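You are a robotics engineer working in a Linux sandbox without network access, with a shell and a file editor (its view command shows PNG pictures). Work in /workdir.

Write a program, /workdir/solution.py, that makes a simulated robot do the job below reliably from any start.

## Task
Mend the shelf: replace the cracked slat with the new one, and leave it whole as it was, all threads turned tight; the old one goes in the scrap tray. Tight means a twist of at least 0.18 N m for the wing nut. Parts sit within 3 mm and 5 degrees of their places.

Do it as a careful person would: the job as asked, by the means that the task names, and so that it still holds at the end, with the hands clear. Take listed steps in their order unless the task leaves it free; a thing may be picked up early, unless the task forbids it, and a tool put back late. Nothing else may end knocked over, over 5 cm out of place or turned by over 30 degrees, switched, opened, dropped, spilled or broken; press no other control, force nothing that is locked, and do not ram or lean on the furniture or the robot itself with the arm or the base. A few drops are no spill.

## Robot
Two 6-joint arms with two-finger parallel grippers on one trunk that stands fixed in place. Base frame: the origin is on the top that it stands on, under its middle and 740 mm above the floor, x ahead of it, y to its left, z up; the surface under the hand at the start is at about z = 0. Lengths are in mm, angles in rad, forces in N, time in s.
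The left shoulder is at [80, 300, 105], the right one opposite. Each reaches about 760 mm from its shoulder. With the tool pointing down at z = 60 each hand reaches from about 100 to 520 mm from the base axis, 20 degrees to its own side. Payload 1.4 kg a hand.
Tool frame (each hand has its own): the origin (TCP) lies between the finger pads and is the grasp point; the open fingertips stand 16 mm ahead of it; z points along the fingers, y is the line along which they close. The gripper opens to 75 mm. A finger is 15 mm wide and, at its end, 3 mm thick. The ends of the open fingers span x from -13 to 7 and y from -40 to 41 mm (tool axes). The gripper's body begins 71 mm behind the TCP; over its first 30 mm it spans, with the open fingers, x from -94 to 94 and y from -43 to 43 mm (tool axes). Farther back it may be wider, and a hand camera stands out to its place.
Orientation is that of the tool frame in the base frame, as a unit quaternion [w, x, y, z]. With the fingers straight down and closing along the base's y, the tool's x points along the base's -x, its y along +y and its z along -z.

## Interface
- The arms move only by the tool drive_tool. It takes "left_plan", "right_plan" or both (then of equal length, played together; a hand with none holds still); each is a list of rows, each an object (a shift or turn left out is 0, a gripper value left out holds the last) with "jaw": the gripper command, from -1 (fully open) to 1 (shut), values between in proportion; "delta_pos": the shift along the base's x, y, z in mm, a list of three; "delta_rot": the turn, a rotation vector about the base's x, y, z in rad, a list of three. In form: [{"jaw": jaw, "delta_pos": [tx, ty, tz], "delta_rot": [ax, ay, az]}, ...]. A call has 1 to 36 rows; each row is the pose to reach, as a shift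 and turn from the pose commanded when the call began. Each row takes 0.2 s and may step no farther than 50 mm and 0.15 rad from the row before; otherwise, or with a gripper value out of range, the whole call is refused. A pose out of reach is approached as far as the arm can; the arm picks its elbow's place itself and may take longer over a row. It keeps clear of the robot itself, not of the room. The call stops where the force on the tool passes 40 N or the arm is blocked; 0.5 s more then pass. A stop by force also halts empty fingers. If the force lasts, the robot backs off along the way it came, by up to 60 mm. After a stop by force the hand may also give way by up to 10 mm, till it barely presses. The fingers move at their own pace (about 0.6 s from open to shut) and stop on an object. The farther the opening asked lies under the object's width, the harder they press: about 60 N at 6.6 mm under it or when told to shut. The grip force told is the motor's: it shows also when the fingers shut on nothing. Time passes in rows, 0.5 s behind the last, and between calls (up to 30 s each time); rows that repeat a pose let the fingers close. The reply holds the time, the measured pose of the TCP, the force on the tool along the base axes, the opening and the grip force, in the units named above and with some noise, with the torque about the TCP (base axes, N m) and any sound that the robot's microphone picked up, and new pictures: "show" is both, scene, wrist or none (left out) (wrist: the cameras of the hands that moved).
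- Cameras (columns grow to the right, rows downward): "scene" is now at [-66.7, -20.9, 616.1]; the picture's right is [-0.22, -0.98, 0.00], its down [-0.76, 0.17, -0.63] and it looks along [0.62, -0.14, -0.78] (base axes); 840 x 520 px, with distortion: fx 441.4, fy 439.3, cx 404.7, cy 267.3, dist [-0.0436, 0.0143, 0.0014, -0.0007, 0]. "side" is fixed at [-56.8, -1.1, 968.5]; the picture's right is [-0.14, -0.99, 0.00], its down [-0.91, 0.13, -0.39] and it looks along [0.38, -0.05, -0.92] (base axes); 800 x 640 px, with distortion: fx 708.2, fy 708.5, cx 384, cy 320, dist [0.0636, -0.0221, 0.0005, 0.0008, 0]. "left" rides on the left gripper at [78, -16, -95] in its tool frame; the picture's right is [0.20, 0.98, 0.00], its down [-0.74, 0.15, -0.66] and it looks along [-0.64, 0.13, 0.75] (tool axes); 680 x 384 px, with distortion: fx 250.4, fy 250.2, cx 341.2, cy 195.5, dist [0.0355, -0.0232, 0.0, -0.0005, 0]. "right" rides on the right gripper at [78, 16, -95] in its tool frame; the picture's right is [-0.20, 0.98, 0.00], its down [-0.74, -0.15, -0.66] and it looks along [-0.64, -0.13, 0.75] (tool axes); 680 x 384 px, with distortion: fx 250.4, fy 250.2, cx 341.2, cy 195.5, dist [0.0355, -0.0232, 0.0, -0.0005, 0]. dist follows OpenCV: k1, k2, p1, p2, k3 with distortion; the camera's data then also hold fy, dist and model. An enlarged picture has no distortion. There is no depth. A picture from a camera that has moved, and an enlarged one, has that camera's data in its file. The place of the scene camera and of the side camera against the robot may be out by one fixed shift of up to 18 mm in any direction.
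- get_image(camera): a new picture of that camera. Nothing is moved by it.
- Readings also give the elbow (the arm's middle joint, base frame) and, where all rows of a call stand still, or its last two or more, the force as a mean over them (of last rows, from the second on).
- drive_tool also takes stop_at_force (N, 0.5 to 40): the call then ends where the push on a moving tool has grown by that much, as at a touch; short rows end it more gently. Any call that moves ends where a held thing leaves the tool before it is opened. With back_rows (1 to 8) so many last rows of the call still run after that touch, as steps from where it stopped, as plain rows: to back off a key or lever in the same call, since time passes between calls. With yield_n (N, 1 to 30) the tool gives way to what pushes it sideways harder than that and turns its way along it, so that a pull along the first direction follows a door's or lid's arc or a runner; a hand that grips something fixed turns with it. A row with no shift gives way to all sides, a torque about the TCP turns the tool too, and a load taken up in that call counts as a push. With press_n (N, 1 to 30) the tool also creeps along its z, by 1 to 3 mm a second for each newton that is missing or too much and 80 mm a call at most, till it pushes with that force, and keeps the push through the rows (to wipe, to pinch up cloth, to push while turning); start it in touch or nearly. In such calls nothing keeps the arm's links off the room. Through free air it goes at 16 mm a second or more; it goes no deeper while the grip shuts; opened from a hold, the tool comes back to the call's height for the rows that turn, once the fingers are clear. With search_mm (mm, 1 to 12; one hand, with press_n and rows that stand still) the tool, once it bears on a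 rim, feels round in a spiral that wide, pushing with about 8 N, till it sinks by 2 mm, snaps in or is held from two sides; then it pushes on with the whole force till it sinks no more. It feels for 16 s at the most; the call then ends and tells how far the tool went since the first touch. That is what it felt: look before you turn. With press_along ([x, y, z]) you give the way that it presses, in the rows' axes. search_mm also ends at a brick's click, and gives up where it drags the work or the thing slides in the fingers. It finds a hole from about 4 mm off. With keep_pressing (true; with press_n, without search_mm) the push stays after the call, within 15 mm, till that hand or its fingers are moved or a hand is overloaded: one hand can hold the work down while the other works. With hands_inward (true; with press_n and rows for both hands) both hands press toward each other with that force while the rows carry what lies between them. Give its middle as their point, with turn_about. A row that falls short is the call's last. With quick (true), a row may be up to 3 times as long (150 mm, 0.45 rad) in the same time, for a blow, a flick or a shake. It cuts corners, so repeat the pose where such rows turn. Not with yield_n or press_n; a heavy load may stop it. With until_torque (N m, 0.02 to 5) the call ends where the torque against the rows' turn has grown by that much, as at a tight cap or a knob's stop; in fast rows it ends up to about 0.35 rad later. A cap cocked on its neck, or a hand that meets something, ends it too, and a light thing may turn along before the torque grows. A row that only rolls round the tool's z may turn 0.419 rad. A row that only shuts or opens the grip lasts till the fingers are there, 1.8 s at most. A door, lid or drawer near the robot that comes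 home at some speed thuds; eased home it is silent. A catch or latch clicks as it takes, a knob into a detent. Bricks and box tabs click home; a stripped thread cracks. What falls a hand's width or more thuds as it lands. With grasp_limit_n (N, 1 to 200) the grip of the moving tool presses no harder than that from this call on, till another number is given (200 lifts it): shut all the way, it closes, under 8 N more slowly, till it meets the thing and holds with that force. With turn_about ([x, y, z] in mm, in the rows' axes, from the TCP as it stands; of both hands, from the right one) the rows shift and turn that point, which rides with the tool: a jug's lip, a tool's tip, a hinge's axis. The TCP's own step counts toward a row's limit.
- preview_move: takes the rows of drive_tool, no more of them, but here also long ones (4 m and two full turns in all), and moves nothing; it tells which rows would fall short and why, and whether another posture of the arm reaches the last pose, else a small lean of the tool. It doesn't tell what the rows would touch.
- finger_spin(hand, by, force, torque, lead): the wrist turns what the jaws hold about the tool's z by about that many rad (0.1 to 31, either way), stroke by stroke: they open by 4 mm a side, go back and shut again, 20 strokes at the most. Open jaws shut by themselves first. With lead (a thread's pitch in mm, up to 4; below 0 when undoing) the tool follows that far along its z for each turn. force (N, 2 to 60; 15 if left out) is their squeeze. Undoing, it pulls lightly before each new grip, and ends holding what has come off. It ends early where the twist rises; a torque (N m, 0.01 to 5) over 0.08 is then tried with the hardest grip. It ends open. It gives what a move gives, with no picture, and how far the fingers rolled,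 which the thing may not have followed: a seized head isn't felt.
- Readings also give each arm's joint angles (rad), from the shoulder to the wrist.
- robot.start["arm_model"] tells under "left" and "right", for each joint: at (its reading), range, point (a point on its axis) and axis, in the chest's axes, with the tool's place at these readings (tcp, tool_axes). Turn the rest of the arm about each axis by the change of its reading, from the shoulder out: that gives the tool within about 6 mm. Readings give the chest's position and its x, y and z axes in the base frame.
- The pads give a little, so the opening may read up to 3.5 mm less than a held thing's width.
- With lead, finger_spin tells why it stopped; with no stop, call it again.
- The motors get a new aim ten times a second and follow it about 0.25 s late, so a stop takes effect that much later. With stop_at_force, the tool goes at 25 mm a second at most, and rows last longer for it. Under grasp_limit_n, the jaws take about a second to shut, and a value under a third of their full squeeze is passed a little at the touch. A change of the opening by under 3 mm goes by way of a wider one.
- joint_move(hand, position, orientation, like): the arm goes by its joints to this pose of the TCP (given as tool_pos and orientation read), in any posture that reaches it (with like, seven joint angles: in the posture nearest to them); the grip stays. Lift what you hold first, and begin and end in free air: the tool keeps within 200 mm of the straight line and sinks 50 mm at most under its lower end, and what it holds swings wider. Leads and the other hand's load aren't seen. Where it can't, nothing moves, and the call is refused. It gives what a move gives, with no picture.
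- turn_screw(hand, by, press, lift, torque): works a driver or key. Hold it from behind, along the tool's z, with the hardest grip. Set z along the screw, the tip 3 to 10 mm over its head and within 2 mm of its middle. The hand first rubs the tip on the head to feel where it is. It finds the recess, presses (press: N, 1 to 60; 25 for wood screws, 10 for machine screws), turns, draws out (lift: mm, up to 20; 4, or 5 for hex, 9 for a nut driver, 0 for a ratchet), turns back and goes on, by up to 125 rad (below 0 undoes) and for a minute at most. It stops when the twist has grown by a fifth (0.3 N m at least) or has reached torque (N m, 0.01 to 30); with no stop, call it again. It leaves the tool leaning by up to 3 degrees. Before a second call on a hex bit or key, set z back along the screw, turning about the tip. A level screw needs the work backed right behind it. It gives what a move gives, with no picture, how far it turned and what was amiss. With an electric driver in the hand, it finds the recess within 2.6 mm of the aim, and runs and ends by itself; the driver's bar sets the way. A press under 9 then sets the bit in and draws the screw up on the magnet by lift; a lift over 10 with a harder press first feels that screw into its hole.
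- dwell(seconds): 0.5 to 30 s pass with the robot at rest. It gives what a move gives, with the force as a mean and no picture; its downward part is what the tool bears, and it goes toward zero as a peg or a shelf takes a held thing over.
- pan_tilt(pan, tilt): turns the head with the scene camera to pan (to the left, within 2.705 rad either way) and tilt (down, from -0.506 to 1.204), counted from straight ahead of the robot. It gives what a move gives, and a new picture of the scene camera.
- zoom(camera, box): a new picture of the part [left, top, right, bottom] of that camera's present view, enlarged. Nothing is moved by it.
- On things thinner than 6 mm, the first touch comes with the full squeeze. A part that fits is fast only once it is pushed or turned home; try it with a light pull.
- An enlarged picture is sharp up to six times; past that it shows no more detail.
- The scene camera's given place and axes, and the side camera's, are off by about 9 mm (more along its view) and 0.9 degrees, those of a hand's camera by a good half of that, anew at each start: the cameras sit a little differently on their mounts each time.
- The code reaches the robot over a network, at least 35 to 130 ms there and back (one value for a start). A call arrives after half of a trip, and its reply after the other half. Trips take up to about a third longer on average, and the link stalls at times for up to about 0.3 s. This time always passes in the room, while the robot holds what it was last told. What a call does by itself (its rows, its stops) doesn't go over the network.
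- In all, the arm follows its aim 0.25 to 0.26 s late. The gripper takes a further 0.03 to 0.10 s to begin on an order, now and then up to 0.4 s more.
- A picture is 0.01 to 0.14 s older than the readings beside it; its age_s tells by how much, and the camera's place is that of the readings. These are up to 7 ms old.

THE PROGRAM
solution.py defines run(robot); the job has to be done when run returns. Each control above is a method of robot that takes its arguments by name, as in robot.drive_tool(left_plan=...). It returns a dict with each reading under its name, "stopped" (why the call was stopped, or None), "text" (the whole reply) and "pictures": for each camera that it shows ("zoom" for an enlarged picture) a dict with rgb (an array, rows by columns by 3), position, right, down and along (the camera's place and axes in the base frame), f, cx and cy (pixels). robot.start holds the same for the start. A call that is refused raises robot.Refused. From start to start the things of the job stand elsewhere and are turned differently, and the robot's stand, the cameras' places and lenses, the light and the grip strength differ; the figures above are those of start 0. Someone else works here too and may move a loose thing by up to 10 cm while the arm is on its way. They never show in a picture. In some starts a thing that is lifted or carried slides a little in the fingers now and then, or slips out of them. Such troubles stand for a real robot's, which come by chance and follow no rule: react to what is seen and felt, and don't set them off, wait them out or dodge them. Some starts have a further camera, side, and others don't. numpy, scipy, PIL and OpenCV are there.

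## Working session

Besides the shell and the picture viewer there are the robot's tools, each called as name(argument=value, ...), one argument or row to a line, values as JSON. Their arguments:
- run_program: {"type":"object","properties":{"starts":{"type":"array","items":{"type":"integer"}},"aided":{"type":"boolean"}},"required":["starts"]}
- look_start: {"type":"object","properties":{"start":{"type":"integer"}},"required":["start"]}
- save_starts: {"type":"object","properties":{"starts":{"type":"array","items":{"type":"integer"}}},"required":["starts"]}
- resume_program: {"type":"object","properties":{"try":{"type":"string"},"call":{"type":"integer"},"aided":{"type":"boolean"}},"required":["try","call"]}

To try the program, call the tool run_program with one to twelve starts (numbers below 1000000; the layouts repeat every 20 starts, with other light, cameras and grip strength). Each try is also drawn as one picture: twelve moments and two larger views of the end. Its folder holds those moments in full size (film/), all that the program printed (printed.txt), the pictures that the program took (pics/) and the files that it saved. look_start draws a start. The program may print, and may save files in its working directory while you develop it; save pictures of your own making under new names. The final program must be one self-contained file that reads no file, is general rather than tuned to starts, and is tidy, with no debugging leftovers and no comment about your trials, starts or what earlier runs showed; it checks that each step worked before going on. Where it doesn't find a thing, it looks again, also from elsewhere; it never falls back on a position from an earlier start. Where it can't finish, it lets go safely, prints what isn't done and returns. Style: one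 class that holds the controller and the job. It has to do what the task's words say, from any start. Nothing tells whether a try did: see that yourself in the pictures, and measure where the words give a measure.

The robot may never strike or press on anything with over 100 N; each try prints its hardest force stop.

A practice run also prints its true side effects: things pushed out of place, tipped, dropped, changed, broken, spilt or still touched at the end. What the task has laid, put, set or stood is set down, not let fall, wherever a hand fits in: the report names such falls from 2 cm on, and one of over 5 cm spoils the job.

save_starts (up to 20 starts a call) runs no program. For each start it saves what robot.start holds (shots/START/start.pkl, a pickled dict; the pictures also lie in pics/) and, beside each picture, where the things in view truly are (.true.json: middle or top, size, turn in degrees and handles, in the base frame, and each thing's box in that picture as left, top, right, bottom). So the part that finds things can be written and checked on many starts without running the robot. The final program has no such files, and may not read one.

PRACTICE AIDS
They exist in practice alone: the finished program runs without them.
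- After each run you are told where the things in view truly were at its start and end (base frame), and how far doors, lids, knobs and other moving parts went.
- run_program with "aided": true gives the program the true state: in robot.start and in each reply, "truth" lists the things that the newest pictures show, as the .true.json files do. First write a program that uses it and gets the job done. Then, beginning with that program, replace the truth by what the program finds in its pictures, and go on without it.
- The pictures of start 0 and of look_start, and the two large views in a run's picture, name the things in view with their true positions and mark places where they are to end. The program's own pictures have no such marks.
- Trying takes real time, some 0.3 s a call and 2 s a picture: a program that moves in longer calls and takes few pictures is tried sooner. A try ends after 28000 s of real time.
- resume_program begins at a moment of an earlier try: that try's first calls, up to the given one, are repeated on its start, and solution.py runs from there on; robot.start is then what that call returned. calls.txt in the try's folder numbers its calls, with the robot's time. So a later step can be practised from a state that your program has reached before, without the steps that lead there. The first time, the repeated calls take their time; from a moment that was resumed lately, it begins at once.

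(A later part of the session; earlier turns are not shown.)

```bash
cd /workdir && cat src/a_geom.py
```

```text
"""Replaces the cracked slat of a slatted shelf.

Lengths are in mm.  Poses are 4 x 4 matrices in the shelf's own frame: the origin is on the table
under its middle, x runs along the slats away from the robot, y along the battens to the left.
"""
from itertools import combinations, product
from types import SimpleNamespace

import cv2
import numpy as np
from numpy.linalg import inv, norm
from scipy.spatial import ConvexHull
from scipy.spatial.transform import Rotation


# ---------------------------------------------------------------- poses

def rot(vector):
    return Rotation.from_rotvec(vector).as_matrix()


def rotvec(matrix):
    return Rotation.from_matrix(matrix).as_rotvec()


def rot_z(angle):
    return rot([0, 0, angle])


def pose(position=(0, 0, 0), axes=np.eye(3)):
    matrix = np.eye(4)
    matrix[:3, :3], matrix[:3, 3] = axes, position
    return matrix


def apply(matrix, points):
    return np.asarray(points, float) @ matrix[:3, :3].T + matrix[:3, 3]


def nudged(matrix, step):
    """The pose shifted by step[:3] and turned about its own origin by step[3:]."""
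    return pose(matrix[:3, 3] + step[:3], rot(step[3:]) @ matrix[:3, :3])


def step_between(start, end):
    return np.r_[end[:3, 3] - start[:3, 3], rotvec(end[:3, :3] @ start[:3, :3].T)]


def raised(matrix, height):
    return pose((0, 0, height)) @ matrix


def yaw_of(matrix):
    return np.arctan2(matrix[1, 0] - matrix[0, 1], matrix[0, 0] + matrix[1, 1])


def tilt_of(matrix):
    return np.arccos(np.clip(matrix[2, 2], -1, 1))


def wrap(angle, period=2 * np.pi):
    return (angle + period / 2) % period - period / 2


def unit(vectors):
    return vectors / (norm(vectors, axis=-1, keepdims=True) + 1e-12)


def spread(shift, degrees, axes=np.eye(3)):
    """Covariance of a pose from its standard deviations along and about the given axes."""
    sigma = np.r_[np.broadcast_to(shift, 3), np.radians(np.broadcast_to(degrees, 3))]
    turn = np.kron(np.eye(2), axes)
    return turn @ np.diag(sigma ** 2) @ turn.T


# ---------------------------------------------------------------- shapes

def solid(corners, colour):
    """A convex solid: its face planes, and a point on every millimetre of its edges."""
    corners = np.array(corners, float)
    hull = ConvexHull(corners)
    planes = []
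    for plane in hull.equations:
        if all(plane[:3] @ known[:3] < 1 - 1e-9 for known in planes):
            planes.append(plane)
    planes = np.array(planes)
    on_face = np.abs(corners @ planes[:, :3].T + planes[:, 3]) < 1e-4
    points, tangents, faces, numbers = [], [], [], []
    for a, b in combinations(hull.vertices, 2):
        shared = np.flatnonzero(on_face[a] & on_face[b])
        if len(shared) >= 2:
            edge = corners[b] - corners[a]
            count = max(1, int(norm(edge)))
            points.append(corners[a] + np.outer((np.arange(count) + 0.5) / count, edge))
            tangents.append(np.tile(unit(edge), (count, 1)))
            faces.append(np.tile(shared[:2], (count, 1)))
            numbers.append(np.arange(count) - count // 2)
    faces = np.vstack(faces)
    return SimpleNamespace(
        planes=planes, points=np.vstack(points), tangents=np.vstack(tangents), faces=faces,
        numbers=np.concatenate(numbers), colour=np.array(colour, float), shiny=colour is STEEL,
        sharp=(planes[faces[:, 0], :3] * planes[faces[:, 1], :3]).sum(1) < 0.6,
        low=corners.min(0), high=corners.max(0))


def block(xs, ys, zs, colour):
    return solid(list(product(xs, ys, zs)), colour)


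def drum(x, y, radius, zs, colour, sides=24):
    angles = np.arange(sides) * 2 * np.pi / sides
    return solid([(x + radius * np.cos(a), y + radius * np.sin(a), z) for a in angles for z in zs], colour)


def body(shape, where, **facts):
    return SimpleNamespace(shape=shape, pose=where, **facts)


GREY, BLACK, STEEL, RED = (135, 138, 133), (42, 42, 42), (150, 148, 142), (175, 50, 42)
PINE, OLD_PINE, BEECH, WALNUT, OAK = (200, 155, 88), (128, 115, 90), (180, 120, 70), (112, 62, 44), (160, 118, 64)
SIDES = (-1, 1)

STUD_X, DOWEL_Y, SLAT_YS = 94.0, 138.0, (-99.0, -33.0, 33.0, 99.0)
TRAY_Z, POCKET_Z, RAIL_Z, DOWEL_Z, BATTEN_Z, COLLAR_Z, STUD_Z = 4.0, 20.0, 32.0, 42.0, 46.0, 54.0, 63.0
THREAD_Z, PITCH = 61.4, 1.25


def frame_shape():
    shape = []
    walls = np.r_[-160, np.add.outer(SLAT_YS, (-22.6, 22.6)).ravel(), 160].reshape(-1, 2)
    for s in SIDES:
        shape += [block((s * 80, s * 110), (-160, 160), (0, POCKET_Z), WALNUT),
                  block((s * 104, s * 110), (-160, 160), (POCKET_Z, RAIL_Z), WALNUT),
                  block((-80, 80), (s * 140, s * 160), (0, RAIL_Z), WALNUT),
                  block((s * 111, s * 129), (-70, 70), (0, 12), OAK),
                  block((-50, 50), (s * 161, s * 179), (0, 12), OAK),
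                  drum(s * STUD_X, 0, 4, (RAIL_Z, STUD_Z), STEEL, 16)]
        shape += [block((s * 80, s * 104), ys, (POCKET_Z, RAIL_Z), WALNUT) for ys in walls]
        shape += [drum(s * STUD_X, t * DOWEL_Y, 3, (RAIL_Z, DOWEL_Z), PINE, 12) for t in SIDES]
    return shape


def nut_shape():
    outline = [(7.2, 1.5), (13, 3.2), (20.5, 12.3), (20.5, 18.2), (17, 21.2), (12.3, 20.3), (7.2, 11.3)]
    wings = [solid([(x, s * y, z) for x in (-1.6, 1.6) for y, z in outline], STEEL) for s in SIDES]
    return [drum(0, 0, 8.4, (0, 11.2), STEEL), drum(0, 0, 4.35, (11, 11.25), STEEL, 16)] + wings


def finger_shape(side):
    """A finger of the shut gripper; each section gives z, then the span in x and the span in y."""
    sections = [(16, (-5.5, 4.2), (0.8, 2.4)), (13.2, (-6.5, 7), (0, 2.85)), (-12.5, (-26, 6.9), (0.45, 7.4)),
                (-48, (-58.8, 7.6), (3, 21.8)), (-60, (-67, 6.5), (3.2, 24))]
    rings = [[(x, side * y, z) for x in xs for y in ys] for z, xs, ys in sections]
    return [solid(a + b, BLACK) for a, b in zip(rings, rings[1:])]


TABLE = [block((-900, 900), (-900, 900), (-10, 0), GREY)]
FRAME = frame_shape()
SLAT = [block((-103.5, 103.5), (-22, 22), (0, 12), PINE)]
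OLD_SLAT = [block((-103.5, 103.5), (-22, 22), (0, 12), OLD_PINE)]
BATTEN = [block((-14, 14), (-152, 152), (0, 14), BEECH)] + [
    drum(0, y, radius, (13, 14.05), np.multiply(BEECH, 0.35), 16) for y, radius in ((-DOWEL_Y, 3.8), (0, 4.8), (DOWEL_Y, 3.8))]
COLLAR = [drum(0, 0, 12, (0, 8), BLACK, 32)]
NUT = nut_shape()
TRAY = [block((-130, 130), (-55, 55), (0, TRAY_Z), RED)] + [wall for s in SIDES for wall in (
    block((-125, 125), (s * 57, s * 60), (0, 35), RED), block((s * 132, s * 135), (-50, 50), (0, 35), RED))]
FINGERS = {side: finger_shape(side) for side in SIDES}
PALM = [block((-90, 4), (-45, 45), (-90, -60), BLACK)]


def cast(eye, rays, bodies):
    """What each ray meets first: its distance, its shaded colour and the body's number."""
    depth, owner = np.full(len(rays), np.inf), np.full(len(rays), -1)
    colour = np.tile(np.array(GREY, float), (len(rays), 1))
    for number, thing in enumerate(bodies):
        origin, local = apply(inv(thing.pose), eye), rays @ thing.pose[:3, :3] + 1e-12
        for part in thing.shape:
            low, high = (part.low - origin) / local, (part.high - origin) / local
            enter = np.minimum(low, high).max(1)
            near = np.flatnonzero((enter <= np.maximum(low, high).min(1)) & (enter < depth))
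            slope = local[near] @ part.planes[:, :3].T + 1e-15
            reach = -(part.planes[:, :3] @ origin + part.planes[:, 3]) / slope
            entries = np.where(slope < 0, reach, -np.inf)
            enter, face = entries.max(1), entries.argmax(1)
            met = (enter > 0) & (enter < np.where(slope > 0, reach, np.inf).min(1)) & (enter < depth[near])
            upward = part.planes[face[met], :3] @ thing.pose[2, :3]
            depth[near[met]], owner[near[met]] = enter[met], number
            colour[near[met]] = np.outer(0.58 + 0.42 * np.maximum(upward, 0), part.colour)
    return depth, colour, owner


# ---------------------------------------------------------------- pictures

def view_of(picture):
    """A picture with its lens, and the camera's pose as the robot tells it."""
    left, _, right = np.linalg.svd(np.column_stack([picture[axis] for axis in ("right", "down", "along")]))
    rgb = np.asarray(picture["rgb"], np.float32)
    return SimpleNamespace(
        rgb=cv2.GaussianBlur(rgb, (0, 0), 0.8), pose=pose(picture["position"], left @ right),
        focal=np.array([picture["f"], picture.get("fy", picture["f"])]), dist=picture.get("dist"),
        centre=np.array([picture["cx"], picture["cy"]]), size=np.array(rgb.shape[1::-1]))


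def project(view, points):
    local = (np.asarray(points, float) - view.pose[:3, 3]) @ view.pose[:3, :3]
    depth = np.maximum(local[..., 2], 1.0)
    x, y = local[..., 0] / depth, local[..., 1] / depth
    if view.dist is not None:
        k1, k2, p1, p2, k3 = view.dist
        r2 = np.minimum(x * x + y * y, 3.0)
        gain = 1 + r2 * (k1 + r2 * (k2 + r2 * k3)) + np.clip(2 * p1 * y + 2 * p2 * x, -0.1, 0.1)
        x, y = x * gain + p2 * r2, y * gain + p1 * r2
    return np.stack([x, y], -1) * view.focal + view.centre


def rays_through(view, pixels):
    flat = (np.asarray(pixels, float).reshape(-1, 2) - view.centre) / view.focal
    if view.dist is not None and len(flat):
        flat = cv2.undistortPoints(flat[:, None], np.eye(3), np.asarray(view.dist, float))[:, 0]
    return unit(np.c_[flat, np.ones(len(flat))]) @ view.pose[:3, :3].T


def in_picture(view, pixels, margin=3):
    return ((pixels > margin) & (pixels < view.size - 1 - margin)).all(-1)


def sample(image, pixels):
    pixels = np.clip(pixels, -1e4, 1e4).astype(np.float32)
    return cv2.remap(image, pixels[..., 0], pixels[..., 1], cv2.INTER_LINEAR, borderMode=cv2.BORDER_REPLICATE)


def tint(rgb):
    """Warmth, redness and (weighted less) brightness, on a log scale so that the light cancels out."""
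    r, g, b = np.moveaxis(np.log(np.asarray(rgb, np.float32) + 8), -1, 0)
    return np.stack([r - b, 1.5 * (r - g) - 0.5 * (r - b), 0.15 * (r + g + b)], -1)


def visible_edges(view, subjects, others, spacing=6.0):
    """Points on the subjects' edges that show in the view, with their tangents and expected contrast.

    Steel mirrors what is round it, so its contrast is not known: it is given as zero.
    """
    eye, rows = view.pose[:3, 3], []
    for thing in subjects:
        origin = apply(inv(thing.pose), eye)
        for part in thing.shape:
            facing = (part.planes[:, :3] @ origin + part.planes[:, 3] > 0)[part.faces].sum(1)
            shown = (facing == 1) | ((facing == 2) & part.sharp)
            rows.append((apply(thing.pose, part.points[shown]), part.tangents[shown] @ thing.pose[:3, :3].T,
                         part.numbers[shown], np.full(shown.sum(), part.shiny)))
    points, tangents, numbers, shiny = (np.concatenate(column) for column in zip(*rows))
    pixels = project(view, points)
    along = project(view, points + tangents) - pixels
    stride = 2 ** np.clip(np.round(np.log2(spacing / (norm(along, axis=1) + 1e-6))), 0, 6).astype(int)
    keep = in_picture(view, pixels) & (numbers % stride == 0) & ((points - eye) @ view.pose[:3, 2] > 20)
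    points, tangents, pixels, shiny = points[keep], tangents[keep], pixels[keep], shiny[keep]
    across = unit(along[keep])[:, ::-1] * (-1, 1)
    rays = np.vstack([unit(points - eye), rays_through(view, pixels + 1.5 * across), rays_through(view, pixels - 1.5 * across)])
    depth, colour, _ = cast(eye, rays, subjects + others)
    _, ahead, behind = np.split(tint(colour), 3)
    contrast = (ahead - behind) * ~shiny[:, None]
    keep = (depth[:len(points)] > norm(points - eye, axis=1) - np.where(shiny, 0.03, 0.7)) & (shiny | (norm(contrast, axis=1) > 0.12))
    return points[keep], tangents[keep], contrast[keep]


def clearness(contrast):
    """How surely edges of that contrast show in a picture."""
    return np.where(contrast.any(1), np.minimum(norm(contrast, axis=1), 0.7), 0.4)


def change_along(change, contrast):
    """The part of each change of tint that goes the expected way."""
    return np.where(contrast.any(-1), (change * unit(contrast)).sum(-1), norm(change, axis=-1))


def match_edges(view, pixels, across, contrast, reach):
    """How far across each expected edge the picture has one of that kind, and whether it has any."""
    offsets = np.arange(-2 * reach - 6, 2 * reach + 7) / 2
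    strip = sample(view.rgb, pixels[:, None] + offsets[:, None] * across[:, None])
    tints = tint(strip)
    change, offsets = tints[:, 2:] - tints[:, :-2], offsets[1:-1]
    likeness = np.maximum(change_along(unit(change), contrast[:, None]), 0)
    strength = norm(change, axis=2) * likeness ** 2
    slope = norm(strip[:, 2:] - strip[:, :-2], axis=2)
    peak = (slope >= np.roll(slope, 1, 1)) & (slope > np.roll(slope, -1, 1)) & (np.abs(offsets) <= reach)
    score = peak * np.sqrt(strength) * np.exp(-0.7 * (offsets / reach) ** 2)
    row, best = np.arange(len(pixels)), np.clip(score.argmax(1), 1, len(offsets) - 2)
    before, at, after = slope[row, best - 1], slope[row, best], slope[row, best + 1]
    fraction = np.clip(0.5 * (before - after) / (before - 2 * at + after - 1e-6), -0.5, 0.5)
    return offsets[best] + 0.5 * fraction, peak[row, best] & (strength[row, best] > 0.025) & (at > 3)


def fit_edges(view, subjects, others, pivot, prior, start=np.zeros(6), reaches=(8, 5, 3, 2), spacing=6.0):
    """The rigid step about the pivot that lays the subjects' edges on those of the picture."""
    move = nudged(pose(pivot), start) @ pose(-pivot)
    points, tangents, contrast = visible_edges(view, [body(s.shape, move @ s.pose) for s in subjects], others, spacing)
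    if len(points) < 8:
        return SimpleNamespace(step=np.zeros(6), information=np.zeros((6, 6)), share=0.0, count=0)
    arms, tangents = apply(inv(move), points) - pivot, tangents @ move[:3, :3]
    step, stiffness = start.copy(), inv(prior)
    for reach in reaches:
        points = pivot + step[:3] + arms @ rot(step[3:]).T
        pixels = project(view, points)
        across = unit(project(view, points + 0.1 * tangents @ rot(step[3:]).T) - pixels)[:, ::-1] * (-1, 1)
        offset, found = match_edges(view, pixels, across, contrast, reach)
        targets = pixels + offset[:, None] * across
        by_shift = np.stack([((project(view, points + 0.01 * e) - pixels) * across).sum(1) / 0.01 for e in np.eye(3)], 1)
        slopes = np.c_[by_shift, np.cross(points - pivot - step[:3], by_shift)]
        for scale in reach * np.array([0.6, 0.4, 0.3, 0.25, 0.25]):
            miss = ((targets - project(view, pivot + step[:3] + arms @ rot(step[3:]).T)) * across).sum(1)
            weight = found / (1 + (miss / scale) ** 2) ** 1.5 / (2 * scale) ** 2
            information = (slopes * weight[:, None]).T @ slopes
            step = step + np.linalg.solve(information + stiffness, slopes.T @ (weight * miss) - stiffness @ step)
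    agree = found & (np.abs(miss) < 0.5 * reaches[-1])
    share = np.average(agree, weights=clearness(contrast) ** 2)
    return SimpleNamespace(step=step, information=information, share=share, count=int(agree.sum()))


def search_edges(view, subjects, others, pivot, prior, tries=900):
    """Likely steps of the subjects within a wide prior, best first, found by an annealed random search."""
    points, tangents, contrast = visible_edges(view, subjects, others)
    if len(points) < 8:
        return [np.zeros(6)]
    chance, root = np.random.default_rng(0), np.linalg.cholesky(prior)
    chosen = np.argsort(-clearness(contrast) * chance.uniform(0.2, 1, len(points)))[:350]
    arms, tangents, contrast = points[chosen] - pivot, tangents[chosen], contrast[chosen]
    tints, best = tint(view.rgb), np.zeros((1, 6))
    for width, span in ((1.1, 9), (0.45, 7), (0.25, 5), (0.14, 3.5), (0.08, 2.5), (0.04, 2)):
        count = tries * (3 if len(best) == 1 else 1)
        draws = best[chance.integers(len(best), size=count)] + width * chance.normal(size=(count, 6))
        draws[:len(best)] = best
        steps = draws @ root.T
        turns = rot(steps[:, 3:]).transpose(0, 2, 1)
        moved = pivot + steps[:, None, :3] + arms @ turns
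        pixels = project(view, moved)
        across = span * unit(project(view, moved + 0.1 * tangents @ turns) - pixels)[..., ::-1] * (-1, 1)
        blurred = cv2.GaussianBlur(tints, (0, 0), span / 2)
        change = change_along(sample(blurred, pixels + across) - sample(blurred, pixels - across), contrast)
        match = np.where(in_picture(view, pixels), np.tanh(change / 0.25), 0.3).mean(1)
        ranked = draws[np.argsort(0.002 * (draws ** 2).sum(1) - match)[:150]]
        crowded = np.tril(norm(ranked[:, None] - ranked, axis=2) < 3 * width, -1).sum(1)
        best = ranked[crowded < 3][:24]
    return list(best[:12:4] @ root.T)


def top_view(view, height, centre, half, cell):
    """The picture as seen from above on a level plane, with each cell's point and whether it is seen."""
    axes = [np.arange(c - h, c + h + cell / 2, cell) for c, h in zip(centre, half)]
    points = np.stack(np.meshgrid(*axes, [height], indexing="ij"), -1)[:, :, 0]
    pixels = project(view, points)
    return sample(view.rgb, pixels), points, in_picture(view, pixels)


def find_on_table(view, bodies, height, half, region, yaws, usable=None, cell=4.0):
    """Where in a region (centre, half size) a flat thing matches best: its score and its pose."""
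    rgb, points, seen = top_view(view, height, *region, cell)
    if usable is not None:
        seen &= usable(points)
    if not seen.any():
        return 0.0, pose()
    hues = tint(rgb)[..., :2]
    hues = (hues - np.percentile(hues[seen], 30, axis=0).astype(np.float32)) * seen[..., None]
    radius = int(norm(half) / cell) + 1
    offsets = np.stack(np.meshgrid(*[np.arange(-radius, radius + 1) * cell] * 2, [height], indexing="ij"), -1)[:, :, 0]
    best, eye = (-np.inf, pose()), np.array([0, 0, 1e5])
    for yaw in yaws:
        local = offsets @ rot_z(yaw)
        inside = (np.abs(local[..., :2]) <= half).all(-1).astype(np.float32)
        colours = cast(eye, unit(local.reshape(-1, 3) - eye), bodies)[1].reshape(local.shape)
        pattern = tint(colours)[..., :2] * inside[..., None]
        match = sum(cv2.filter2D(hues[..., k], -1, pattern[..., k], borderType=cv2.BORDER_CONSTANT) for k in range(2))
        energy = cv2.filter2D((hues ** 2).sum(-1), -1, inside, borderType=cv2.BORDER_CONSTANT)
        score = 2 * match / (energy + (pattern ** 2).sum())
        cell_index = np.unravel_index(score.argmax(), score.shape)
        if score.max() > best[0]:
            best = float(score.max()), pose(points[cell_index] * (1, 1, 0), rot_z(yaw))
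    return best
```

```bash
cd /workdir && cat src/b_ctrl.py
```

```text
# ---------------------------------------------------------------- the controller and the job

DOWN = np.diag([-1.0, 1.0, -1.0])
OPEN, PAD, SLACK = 75.0, 12.0, 15.0
LEANS = np.radians([10, 15, 20, 25, 30])
JOINTS = [0, 1, 3, 4, 5, 6]
ROCKING = np.array([0.012, 0.009, -0.009, -0.012, -0.012, 0.012])
ERROR_SIGMA = np.r_[[0.03] * 6, 15, 15, 4, 0.01, 0.015, 0.02, 0.015, 0.01, 0.02, [1.0] * 3, [0.006] * 3]
PLAY_SIGMA = np.r_[0.7, 0.7, 0.5, [0.0025] * 3]


class Unfinished(Exception):
    """A step could not be done."""


def hand_axes(yaw, lean):
    """The tool pointing down, leaning towards its camera about the line of closing, then turned by yaw."""
    return rot_z(yaw) @ rot([0, -lean, 0]) @ DOWN


def holds(width, yaws, points):
    """Ways to grip a part across a width: the hand's yaw (degrees) and the place of its pads, on the part."""
    return [SimpleNamespace(width=width, yaw=np.radians(yaw), point=np.array(point, float)) for point in points for yaw in yaws]


def hand_at(point, yaw, lean):
    return pose(point, hand_axes(yaw, lean)) @ pose((0, 0, -PAD))


HUB_HOLDS, WING_HOLDS = holds(16, (67.5, -67.5, 112.5, -112.5), [(0, 0, 7)]), holds(41, (0, 180), [(0, 0, 14)])
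KINDS = {
    "slat": dict(shape=SLAT, small=False, sure=0.5, holds=holds(44, (0, 180), [(x, 0, 7) for x in (0, -35, 35)])),
    "batten": dict(shape=BATTEN, small=False, sure=0.45, holds=holds(28, (90, -90), [(0, y, 8) for y in (0, -35, 35)])),
    "collar": dict(shape=COLLAR, small=True, sure=0.55, holds=holds(23.5, (0, 45, -45, 180, 135, -135), [(0, 0, 5.3)])),
    "wing nut": dict(shape=NUT, small=True, sure=0.72, holds=HUB_HOLDS)}


class ShelfMender:
    def __init__(self, robot):
        self.robot, self.readings = robot, dict(robot.start)
        self.base, self.working = pose(), None
        self.frame, self.table = body(FRAME, pose()), body(TABLE, pose())
        self.slats = [self.part("slat", (0, y, POCKET_Z)) for y in SLAT_YS]
        self.battens = [self.part("batten", (s * STUD_X, 0, RAIL_Z)) for s in SIDES]
        self.collars = [self.part("collar", (s * STUD_X, 0, BATTEN_Z)) for s in SIDES]
        self.nuts = [self.part("wing nut", (s * STUD_X, 0, COLLAR_Z)) for s in SIDES]
        self.parts = self.slats + self.battens + self.collars + self.nuts
        self.arms = [self.make_arm(name) for name in ("right", "left")]

    @staticmethod
    def part(name, home):
        return SimpleNamespace(name=name, pose=pose(home), home=pose(home), seated=name != "wing nut", **KINDS[name])

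    # ------------------------------------------------------------ kinematics

    def make_arm(self, name):
        model = self.readings["arm_model"][name]
        chest = np.array(self.readings["chest position"])
        points, axes = np.array(model["point"])[JOINTS] + chest, np.array(model["axis"])[JOINTS]
        tool = pose(model["tcp"] + chest, np.transpose(model["tool_axes"]))
        wrist = points[5] + axes[5] * ((points[4] - points[5]) @ axes[5])
        arm = SimpleNamespace(
            name=name, foot=np.r_[points[0, :2], points[1, 2]], wrist=apply(inv(tool), wrist),
            links=[norm((points[1] - points[0])[:2]), *norm(np.diff([*points[1:4], wrist], axis=0), axis=1)],
            signs=np.sign(axes[range(6), [2, 1, 1, 1, 0, 2]]), errors=np.zeros(len(ERROR_SIGMA) + 6),
            doubt=np.diag(np.r_[ERROR_SIGMA, PLAY_SIGMA] ** 2), held=None, grip=None, gap=OPEN)
        ends = arm.signs[:, None] * (np.array(model["range"])[JOINTS] - np.array(model["at"])[JOINTS, None])
        arm.limits = np.sort(self.posture(arm, tool).angles[:, None] + ends, axis=1)
        arm.aim = arm.last_look = arm.rest = self.reading(arm)
        arm.lens = view_of(self.readings["pictures"][name])
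        arm.mount = inv(arm.aim) @ arm.lens.pose
        return arm

    def posture(self, arm, reading):
        """The joint angles, joint places and Jacobian that go with a tool pose as the motors read it."""
        tool = inv(self.base) @ reading
        offset, upper, fore, drop = arm.links
        wrist = apply(tool, arm.wrist) - arm.foot
        swing = np.arctan2(wrist[1], wrist[0])
        pitch, sway, roll = Rotation.from_matrix(rot_z(-swing) @ tool[:3, :3] @ DOWN).as_euler("YXZ")
        wrist = np.array([norm(wrist[:2]), 0, wrist[2]])
        knuckle = wrist + drop * np.array([np.sin(pitch), 0, np.cos(pitch)])
        span = np.hypot(knuckle[0] - offset, knuckle[2])
        bend = np.arccos(np.clip((span ** 2 - upper ** 2 - fore ** 2) / (2 * upper * fore), -1, 1))
        raising = np.arctan2(knuckle[0] - offset, knuckle[2]) - np.arctan2(fore * np.sin(bend), upper + fore * np.cos(bend))
        elbow = (offset + upper * np.sin(raising), 0, upper * np.cos(raising))
        plane = self.base @ pose(arm.foot, rot_z(swing))
        places = apply(plane, [(0, 0, 0), (offset, 0, 0), elbow, knuckle, wrist, wrist])
        axes = np.array([(0, 0, 1), *[(0, 1, 0)] * 3, (np.cos(pitch), 0, -np.sin(pitch))]) @ plane[:3, :3].T
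        axes = np.vstack([axes, -reading[:3, 2]])
        return SimpleNamespace(angles=np.array([swing, raising, bend, pitch - raising - bend, sway, roll]), places=places,
                               axes=axes, jacobian=np.c_[np.cross(axes, reading[:3, 3] - places), axes].T)

    def room(self, arm, target):
        """How far (rad) the nearest joint is from its end, or the elbow from straight, at a true tool pose."""
        angles = self.posture(arm, self.reading_for(arm, target, 1)).angles
        return min((angles - arm.limits[:, 0]).min(), (arm.limits[:, 1] - angles).min(), 0.5 * (angles[2] - 0.25))

    def error_terms(self, arm, reading):
        """How joint offsets, the stand's place, sag, the tool's seat and play each move the tool."""
        posture, tool = self.posture(arm, reading), reading[:3, 3]
        stand = np.r_[np.cross(np.eye(3), tool - posture.places[0]).T, np.eye(3)]
        moments = np.cross(apply(reading, (-40, 0, -110)) - posture.places, (0, 0, -1))
        sag = posture.jacobian * (moments * posture.axes).sum(1) / 250
        return np.c_[posture.jacobian, np.eye(6)[:, :3], stand, sag[:, [1, 2, 4]], np.kron(np.eye(2), reading[:3, :3]), np.eye(6)]

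    def reading(self, arm):
        w, x, y, z = self.readings[arm.name + "_orientation"]
        return self.base @ pose(self.readings[arm.name + "_tool_pos"], Rotation.from_quat([x, y, z, w]).as_matrix())

    def corrected(self, arm, reading):
        return nudged(reading, self.error_terms(arm, reading) @ arm.errors)

    def tool(self, arm):
        """Where the tool truly is, as far as is known."""
        return self.corrected(arm, self.reading(arm))

    def aimed(self, arm):
        """Where the tool would truly come to rest if nothing held it."""
        return self.corrected(arm, arm.aim)

    def reading_for(self, arm, target, rounds=3):
        reading = target
        for _ in range(rounds):
            reading = nudged(target, -self.error_terms(arm, reading) @ arm.errors)
        return reading

    def opening(self, arm):
        return self.readings[arm.name + "_finger_gap"]

    def force(self, arm):
        return np.array(self.readings[arm.name + "_ft_force"])

    # ------------------------------------------------------------ moving

    def send(self, arm, aims, gap=None, **options):
        """Plays poses, given as the motors should read them, as rows.  Returns why the robot stopped, if it did."""
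        arm.gap = arm.gap if gap is None else gap
        jaw = float(np.clip(1 - 2 * arm.gap / OPEN, -1, 1))
        for first in range(0, len(aims), 36):
            batch = aims[first:first + 36]
            steps = [step_between(arm.aim, aim).reshape(2, 3) @ self.base[:3, :3] for aim in batch]
            plan = [{"jaw": jaw, "delta_pos": shift.tolist(), "delta_rot": turn.tolist()} for shift, turn in steps]
            self.readings.update(self.robot.drive_tool(**{arm.name + "_plan": plan}, **options))
            arm.aim = self.reading(arm) if self.readings["stopped"] else batch[-1]
            if arm.held is not None:
                arm.held.pose = self.tool(arm) @ arm.grip
            if self.readings["stopped"]:
                return self.readings["stopped"]
        return None

    def path(self, arm, targets, pace=30.0, turning=0.14):
        """Rows that lead through true tool poses in straight lines."""
        aims = [arm.aim]
        for target in targets:
            start = aims[-1]
            step = step_between(start, self.reading_for(arm, target))
            count = int(max(norm(step[:3]) / pace, norm(step[3:]) / turning)) + 1
            aims += [nudged(start, step * (k + 1) / count) for k in range(count)]
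        return aims[1:]

    def shiver(self, arm, aim):
        """Rows that rock every joint less and less, so that friction leaves it where it is aimed."""
        swing = self.posture(arm, aim).jacobian @ ROCKING
        return [nudged(aim, swing * share) for share in (1, -1, 0.85, -0.8, 0.7, -0.6, 0.5, -0.4, 0.2, 0)]

    def settle(self, arm, targets=(), pace=30.0, **options):
        """Moves through the targets and lets the joints come to rest free of friction."""
        aims = self.path(arm, targets, pace) or [arm.aim]
        return self.send(arm, aims + self.shiver(arm, aims[-1]), **options)

    def reach(self, arm, target, tolerance=1.6, pace=30.0, **options):
        """Brings the tool to a pose in free air."""
        for _ in range(3):
            stopped = self.settle(arm, self.swing(arm, self.aimed(arm), target), pace, **options)
            arm.aim = nudged(arm.aim, 0.7 * step_between(arm.aim, self.reading(arm)))
            miss = step_between(self.tool(arm), target)
            if stopped or max(norm(miss[:3]), 100 * norm(miss[3:])) < tolerance:
                break
        return stopped

    def eased(self, arm, target):
        """The pose with the tool leaning towards the arm's foot as little as the joints allow."""
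        across = unit(np.cross(target[:3, 3] - apply(self.base, arm.foot), (0, 0, 1)))
        leaning = [nudged(target, np.r_[0, 0, 0, across * angle]) for angle in np.arange(0, 0.7, 0.05)]
        return next((option for option in leaning if self.room(arm, option) > 0.03), target)

    def bearing(self, arm, point):
        x, y, _ = point - apply(self.base, arm.foot)
        return np.arctan2(y, x)

    def turn_between(self, arm, start, end):
        """The change of yaw from one tool pose to another, the way round that the wrist allows."""
        bearings = [self.bearing(arm, tool[:3, 3]) for tool in (start, end)]
        first, last = (bearing + wrap(yaw_of(tool[:3, :3] @ DOWN) - bearing) for bearing, tool in zip(bearings, (start, end)))
        return last - first

    def swing(self, arm, start, end):
        """Poses on the way from one tool pose to another."""
        spin = np.r_[0, 0, 0, 0, 0, self.turn_between(arm, start, end)]
        rest = step_between(start, nudged(end, -spin))
        count = int(max(norm(rest[:3]) / 88, (abs(spin[5]) + norm(rest[3:])) / 0.41)) + 1
        return [nudged(nudged(start, rest * share), spin * share) for share in np.arange(1, count + 1) / count]

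    def travel(self, arm, target, height=112.0, corner=None, **options):
        """Goes up, across and down.  Unless a corner is given, the hand turns clear of what stands behind the shelf."""
        start, end = (raised(tool, max(0, height - tool[2, 3])) for tool in (self.aimed(arm), target))
        if corner is not None:
            stops = [start, pose((*corner, end[2, 3]), start[:3, :3]), end]
        elif norm(step_between(start, end) * (1, 1, 0, 50, 50, 50)) > 80:
            stops = [start, *(pose((min(0, -15 - tool[0, 3]), 0, 0)) @ tool for tool in (start, end)), end]
        else:
            stops = [start, end]
        route = [start] + [tool for a, b in zip(stops, stops[1:]) for tool in self.swing(arm, a, b)]
        stopped = self.settle(arm, [self.eased(arm, tool) for tool in route + [target]], **options)
        arm.aim = self.reading(arm)
        return stopped

    def ease(self, arm, targets):
        """Moves slowly, the joints rocking so that friction does not pull the tool off its line."""
        aims = self.path(arm, targets, 2.0, 0.1)
        rocked = [self.shiver(arm, aim)[4 + k % 2] for k, aim in enumerate(aims[::-1])][::-1]
        return self.send(arm, rocked + self.shiver(arm, aims[-1])[5:])

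    # ------------------------------------------------------------ looking

    def hand_bodies(self, arm, tool=None):
        tool = self.tool(arm) if tool is None else tool
        return [body(FINGERS[s], tool @ pose((0, s * self.opening(arm) / 2, 0))) for s in SIDES] + [body(PALM, tool)]

    def landmarks(self):
        return [self.frame] + [part for part in self.parts if part.seated]

    def bystanders(self, subjects):
        """Everything but the subjects: what may hide them or show behind them."""
        things = [self.frame, self.table] + self.parts + [b for arm in self.arms for b in self.hand_bodies(arm)]
        return [thing for thing in things if not any(thing is subject for subject in subjects)]

    def picture(self, camera, lens, point=None, enlarged=1.0):
        """A new view of a camera, enlarged round a point; lens is its whole view, truly placed."""
        if enlarged == 1.0:
            view = view_of(self.robot.get_image(camera=camera)["pictures"][camera])
        else:
            half = lens.size / enlarged / 2
            middle = np.clip(project(lens, point), half, lens.size - half)
            box = [int(edge) for edge in np.r_[middle - half, middle + half].round()]
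            view = view_of(self.robot.zoom(camera=camera, box=box)["pictures"]["zoom"])
        view.pose = lens.pose
        return view

    def hand_picture(self, arm, point=None, enlarged=1.0):
        arm.lens.pose = self.tool(arm) @ arm.mount
        return self.picture(arm.name, arm.lens, point, enlarged)

    @staticmethod
    def best_fit(view, subjects, others, pivot, prior, wide):
        """Fits the subjects' edges, after a search of the whole prior if it is wide."""
        starts = search_edges(view, subjects, others, pivot, prior) if wide else [np.zeros(6)]
        scale = max(1.0, round(0.8 * view.focal[0] / norm(pivot - view.pose[:3, 3])) / 2)
        fits = [fit_edges(view, subjects, others, pivot, prior, start, scale * np.array([10, 6, 4, 3])) for start in starts]
        rough = max(fits, key=lambda fit: fit.count * fit.share)
        return fit_edges(view, subjects, others, pivot, prior, rough.step, scale * np.array([4, 3, 2.5]))

    def calibrate_camera(self, arm):
        """Finds how the hand's camera truly sits, from the outline of the open fingers."""
        tool = self.tool(arm)
        view = self.hand_picture(arm, apply(tool, (0, 0, -15)), 1.6)
        fingers = [body(b.shape[:3], b.pose) for b in self.hand_bodies(arm)[:2]]
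        fit = self.best_fit(view, fingers, [], tool[:3, 3], spread(8, (0.6, 0.3, 0.6), tool[:3, :3]), True)
        if fit.share > 0.55:
            arm.mount = inv(nudged(tool, fit.step)) @ view.pose
        return fit.share > 0.55

    def look(self, arm, point=None, enlarged=1.0):
        """Takes a picture with the hand's camera and learns from the shelf in it where the hand truly is."""
        reading = self.reading(arm)
        travel = step_between(arm.last_look, reading)
        memory = 0.8 * np.exp(-norm(travel[:3]) / 100 - norm(travel[3:]))
        fading = np.r_[np.ones(len(ERROR_SIGMA)), np.full(6, memory)]
        arm.errors, arm.last_look = arm.errors * fading, reading
        arm.doubt = arm.doubt * np.outer(fading, fading) + np.diag(np.r_[0 * ERROR_SIGMA, PLAY_SIGMA] ** 2) * (1 - memory ** 2)
        view, terms = self.hand_picture(arm, point, enlarged), self.error_terms(arm, reading)
        prior, marks = terms @ arm.doubt @ terms.T, self.landmarks()
        arguments = view, marks, self.bystanders(marks), self.tool(arm)[:3, 3]
        fit = self.best_fit(*arguments, prior + spread(0.5, 0.1), np.trace(prior[:3, :3]) > 9)
        if fit.share < 0.5:
            fit = max(fit, self.best_fit(*arguments, prior + spread(3, 0.7), True), key=lambda f: f.count)
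        view.placed = fit.share > 0.42 and fit.count > 60
        if view.placed:
            information = inv(inv(fit.information + 1e-3 * inv(prior)) + spread(0.1, 0.05))
            arm.doubt = inv(inv(arm.doubt) + terms.T @ information @ terms)
            arm.errors = arm.errors - arm.doubt @ terms.T @ information @ fit.step
            view.pose = self.tool(arm) @ arm.mount
        if arm.held is not None:
            arm.held.pose = self.tool(arm) @ arm.grip
        return view

    def find_shelf(self, view):
        """The shelf's pose in the frame in which a head camera's view is told, or None."""
        marks = self.landmarks()
        region = (380, 0), (300, 500)
        score, guess = find_on_table(view, marks, 36, (135, 185), region, np.radians(np.arange(-30, 31, 5)))
        moved = [body(mark.shape, guess @ mark.pose) for mark in marks]
        fit = self.best_fit(view, moved, [], guess[:3, 3], spread(12, 2), True)
        return nudged(guess, fit.step) if score > 0.5 and fit.share > 0.35 else None

    def locate(self, arm, part, prior, enlarged=None):
        """Corrects a part's pose, which is known to within the prior, from the hand's camera."""
        point = apply(part.pose, (0, 0, 8))
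        view = self.look(arm, point, enlarged or (2.0 if part.small else 1.0))
        if part.small:
            view = self.hand_picture(arm, point, 3.5)
        return self.fit_part(view, part, prior)

    def fit_part(self, view, part, prior):
        fit = self.best_fit(view, [part], self.bystanders([part]), part.pose[:3, 3], prior, np.trace(prior[:3, :3]) > 9)
        found = fit.share > part.sure and fit.count > 20
        if found:
            part.pose = nudged(part.pose, fit.step)
        return found
```

```bash
cd /workdir && cat src/c_handle.py src/d_nut.py
```

```text
    # ------------------------------------------------------------ handling parts

    @staticmethod
    def carry_height(part):
        return STUD_Z + (8 if part.small else 19)

    def within_reach(self, arm, part, where, hand):
        """Whether the arm can hold a part, with the hand placed so on it, at a pose and above it."""
        above = raised(where, self.carry_height(part) - where[2, 3])
        return all(self.room(arm, level @ hand) > 0.07 for level in (above, where))

    def plan_move(self, part, start, goal):
        """The handiest arm and grip that take a part from one pose to another, or None."""
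        plans = []
        for arm, hold, turn in product(self.arms, part.holds, (0, np.pi)):
            end = goal @ pose(axes=rot_z(turn))
            for lean in LEANS:
                hand = hand_at(hold.point, hold.yaw, lean)
                if self.within_reach(arm, part, start, hand) and self.within_reach(arm, part, end, hand):
                    cost = lean + 0.2 * (arm is not self.working) + 0.003 * norm(hold.point[:2]) - 0.1 * min(self.room(arm, at @ hand) for at in (start, end))
                    plans.append(SimpleNamespace(cost=cost, arm=arm, hand=hand, width=hold.width, goal=end))
                    break
        return min(plans, key=lambda plan: plan.cost, default=None)

    def shut(self, arm, width):
        """Shuts the fingers and tells whether they stopped on something of that width."""
        self.send(arm, [arm.aim] * 2, gap=0)
        return abs(self.opening(arm) + 1 - width) < 3.5

    def let_go(self, arm):
        arm.held = None
        self.send(arm, [arm.aim] * 2, gap=min(self.opening(arm) + SLACK, OPEN))

    def take_hold(self, arm, part):
        """Notes how a gripped part lies in the hand: the pads have centred it between them."""
        arm.held, arm.grip, arm.width = part, inv(self.tool(arm)) @ part.pose, self.opening(arm)
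        if not part.small:
            arm.grip[:3, :3] = rot_z(-wrap(yaw_of(arm.grip[:3, :3] @ DOWN), np.pi / 2)) @ arm.grip[:3, :3]
        arm.grip[1, 3] = 0
        part.seated = False

    def still_held(self, arm):
        return self.opening(arm) > arm.width - 3

    def pick(self, part, plan):
        arm = plan.arm
        self.travel(arm, raised(part.pose @ plan.hand, 45), gap=plan.width + SLACK)
        play = (1, 1) if part.seated else (6, 4)
        if not self.locate(arm, part, spread((play[0], play[0], 0.3), (0.2, 0.2, play[1]))):
            return False
        self.reach(arm, raised(part.pose @ plan.hand, 14), 2.5)
        self.ease(arm, [part.pose @ plan.hand])
        self.locate(arm, part, spread((1, 1, 0.2), (0.2, 0.2, 1)))
        if norm(step_between(self.tool(arm), part.pose @ plan.hand)[:3]) > 1.6:
            self.reach(arm, part.pose @ plan.hand)
        if not self.shut(arm, plan.width):
            self.let_go(arm)
            return False
        self.take_hold(arm, part)
        if not self.lifts(arm, 14):
            self.let_go(arm)
            return False
        self.send(arm, self.path(arm, [raised(self.aimed(arm), self.carry_height(part) - part.pose[2, 3])], 6))
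        return self.still_held(arm)

    def lifts(self, arm, height):
        """Pulls gently, and tells whether the held part rose.  If not, the pull is taken back."""
        start = self.tool(arm)
        self.ease(arm, [raised(start, height)])
        rose = self.tool(arm)[2, 3] > start[2, 3] + 0.6 * height
        if not rose:
            self.ease(arm, [start])
        return rose

    def see_grip(self, arm):
        """Finds how the held part now lies in the hand."""
        part, axes = arm.held, self.tool(arm)[:3, :3]
        found = (self.locate(arm, part, spread((0.7, 0.3, 0.5), (0.7, 1.5, 0.7), axes))
                 or self.locate(arm, part, spread((6, 0.5, 4), (2, 6, 2), axes)))
        arm.grip = inv(self.tool(arm)) @ part.pose
        return found

    def jiggle(self, arm, where, size):
        """Rubs the held part round a pose, so that it slips over a rim that it rests on."""
        turn = 0 if arm.held.small else 0.008
        phases = np.linspace(0, 4 * np.pi, 25)[1:]
        steps = [size * np.sin(a / 4) ** 0.5 * np.array([np.cos(a), np.sin(a), 0, 0, 0, turn * np.sin(2.5 * a)]) for a in phases]
        aims = self.path(arm, [nudged(where, step) @ inv(arm.grip) for step in steps])
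        return self.send(arm, aims + self.shiver(arm, aims[-1])[3:])

    def lower(self, arm, goal):
        """Lowers the held part to the goal, jiggling it where it catches.  Tells whether it got there."""
        part, sizes = arm.held, [10, 9, 8, 7, 6, 6, 5, 4]
        while self.still_held(arm):
            wanted = max(part.pose[2, 3] - goal[2, 3] - 9, -3)
            self.ease(arm, [raised(goal, wanted) @ inv(arm.grip)])
            height = part.pose[2, 3] - goal[2, 3]
            if height < 2.3:
                return True
            if height > wanted + 5:
                if not sizes:
                    break
                self.jiggle(arm, raised(goal, height - 6), sizes.pop())
        return False

    def bring_over(self, arm, goal, height):
        """Carries the held part to a height right above the goal."""
        part, above = arm.held, raised(goal, height - goal[2, 3])
        ends = sorted([part.pose[:2, 3], goal[:2, 3]], key=lambda end: abs(end[1]))
        corner = (ends[0][0], ends[1][1]) if part.small else None
        self.travel(arm, raised(above, 6) @ inv(arm.grip), self.carry_height(part) + inv(arm.grip)[2, 3], corner)
        if not self.still_held(arm):
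            return False
        self.see_grip(arm)
        self.reach(arm, above @ inv(arm.grip), 1.2)
        return self.still_held(arm)

    def place(self, arm, goal, rim=0.0):
        part = arm.held
        if not self.bring_over(arm, goal, max(rim, goal[2, 3]) + 4):
            return False
        down = self.lower(arm, goal)
        self.let_go(arm)
        self.settle(arm, [raised(self.aimed(arm), 25)], pace=8)
        self.locate(arm, part, spread((1.5, 1.5, 0.3), (0.3, 0.3, 1.5)))
        return down

    def move_part(self, part, goal, rim=0.0):
        plan = self.plan_move(part, part.pose, goal)
        if plan is None:
            relay = pose((-220, -self.base[1, 3] * 0 + self.base[1, 3], 0), rot_z(np.pi / 2))
            return self.move_part(part, relay) and self.move_part(part, goal, rim)
        self.make_way(plan.arm)
        return self.pick(part, plan) and self.place(plan.arm, plan.goal, rim)

    def make_way(self, arm):
        for other in self.arms:
            if other is not arm and norm(step_between(self.tool(other), other.rest)[:3]) > 60:
                self.travel(other, other.rest)
        self.working = arm
        if arm is not None and not arm.ready:
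            self.prepare(arm)

    def prepare(self, arm):
        """Learns where a hand and its camera truly are, from its fingers and from views of the shelf."""
        self.calibrate_camera(arm)
        side = np.sign(arm.foot[1])
        for point, yaw in (((-60, 60 * side, 135), -30), ((0, 40 * side, 115), -95), ((-60, 0, 105), 10)):
            self.travel(arm, hand_at(point, np.radians(yaw * side), LEANS[0]))
            self.look(arm)
        arm.ready = True

    # ------------------------------------------------------------ turning the wing nuts

    def plan_turning(self, nut):
        """The arm, lean and range of the hand's yaw for work on a nut on its stud."""
        yaws, plans = np.radians(np.arange(-115, 116, 5)), []
        for arm, lean in product(self.arms, LEANS):
            points = [apply(nut.home, (0, 0, z)) for z in (6, 28)]
            usable = [yaw for yaw in yaws if all(self.room(arm, hand_at(point, yaw, lean)) > 0.07 for point in points)]
            if usable:
                span = usable[-1] - usable[0]
                cost = lean + 0.1 * (arm is not self.working) + 3 * max(0, 1.9 - span) - 0.1 * span
                plans.append(SimpleNamespace(cost=cost, arm=arm, lean=lean, middle=usable[0] + span / 2, span=span))
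        if not plans:
            raise Unfinished("a wing nut is out of reach")
        return min(plans, key=lambda plan: plan.cost)

    def see_nut(self, arm, nut):
        """Finds how high a nut is on its stud and how its wings stand."""
        view, others = self.look(arm, apply(nut.pose, (0, 0, 8)), 2.2), self.bystanders([nut])
        prior = spread((0.4, 0.4, 0.8), (0.3, 0.3, 8))
        for turn in np.radians([0, 20, -20, 40, -40, 60, -60, 80, -80]):
            guess = pose((*nut.home[:2, 3], nut.pose[2, 3]), rot_z(yaw_of(nut.pose) + turn))
            fit = self.best_fit(view, [body(NUT, guess)], others, guess[:3, 3], prior, False)
            if fit.share > nut.sure:
                nut.pose = nudged(guess, fit.step)
                return True
        return False

    def grip_on_stud(self, nut, plan, way):
        """Grips a nut, by its hub or its wings, for the longest stroke that way.  Returns that stroke."""
        arm, first = plan.arm, plan.middle - way * plan.span / 2

        def lost(hold):
            return (way * (yaw_of(nut.pose) + hold.yaw - first) + 0.1) % (2 * np.pi) - 0.1

        def best():
            hold = min(HUB_HOLDS + WING_HOLDS, key=lost)
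            return hold, hand_at(nut.pose[:3, 3] + hold.point, first + way * max(lost(hold), 0), plan.lean)

        for _ in range(3):
            self.settle(arm, self.screwing(nut, self.aimed(arm), self.turn_between(arm, self.aimed(arm), best()[1]), 0) + [best()[1]])
            arm.aim = self.reading(arm)
            if not self.see_nut(arm, nut):
                return None
            hold, start = best()
            if norm(step_between(self.tool(arm), start) * (1, 1, 1, 20, 20, 20)) < 3:
                break
        if not self.shut(arm, hold.width):
            return None
        self.take_hold(arm, nut)
        return way * (plan.span - max(lost(hold), 0))

    @staticmethod
    def screwing(nut, tool, angle, pitch=PITCH):
        """Tool poses that turn about the nut's axis and follow its thread."""
        axis, angles = pose(nut.pose[:3, 3]), np.linspace(0, angle, int(abs(angle) / 0.13) + 2)[1:]
        return [axis @ pose((0, 0, pitch * a / (2 * np.pi)), rot_z(a)) @ inv(axis) @ tool for a in angles]

    def twist(self, arm, angle, **options):
        return self.send(arm, self.path(arm, self.screwing(arm.held, self.tool(arm), angle)), **options)

    def release_nut(self, arm):
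        arm.held = None
        self.send(arm, [arm.aim] * 2, gap=58)

    def unscrew(self, nut):
        """Turns a nut until it comes off in the hand."""
        plan = self.plan_turning(nut)
        arm = plan.arm
        self.make_way(arm)
        self.travel(arm, hand_at(apply(nut.pose, (0, 0, 35)), plan.middle, plan.lean), gap=58)
        self.see_nut(arm, nut)
        for _ in range(40):
            stroke = self.grip_on_stud(nut, plan, 1)
            if stroke is not None:
                self.twist(arm, stroke)
                if nut.pose[2, 3] > THREAD_Z - 1.5 and self.lifts(arm, 8):
                    return arm
            self.release_nut(arm)
        raise Unfinished("a wing nut does not come off")

    def start_nut(self, nut, plan):
        arm = plan.arm
        hold = max(HUB_HOLDS, key=lambda hold: self.room(arm, nut.pose @ hand_at(hold.point, hold.yaw, plan.lean)))
        self.make_way(arm)
        if not self.pick(nut, SimpleNamespace(arm=arm, hand=hand_at(hold.point, hold.yaw, plan.lean), width=hold.width)):
            return False
        goal = pose((*nut.home[:2, 3], THREAD_Z), rot_z(plan.middle + plan.span / 2 - hold.yaw))
        for _ in range(4):
            if not self.bring_over(arm, goal, STUD_Z + 3):
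                return False
            self.ease(arm, [raised(goal, -5) @ inv(arm.grip)])
            self.see_grip(arm)
            self.jiggle(arm, raised(goal, -5), 4)
            self.see_grip(arm)
            self.ease(arm, self.screwing(nut, raised(self.tool(arm), -5), -plan.span))
            self.see_grip(arm)
            if not self.lifts(arm, 8):
                self.release_nut(arm)
                return True
        return False

    def tighten(self, nut, plan):
        arm = plan.arm
        for _ in range(40):
            stroke = self.grip_on_stud(nut, plan, -1)
            if stroke is not None and self.twist(arm, stroke, until_torque=0.3):
                return True
            self.release_nut(arm)
        return False
```

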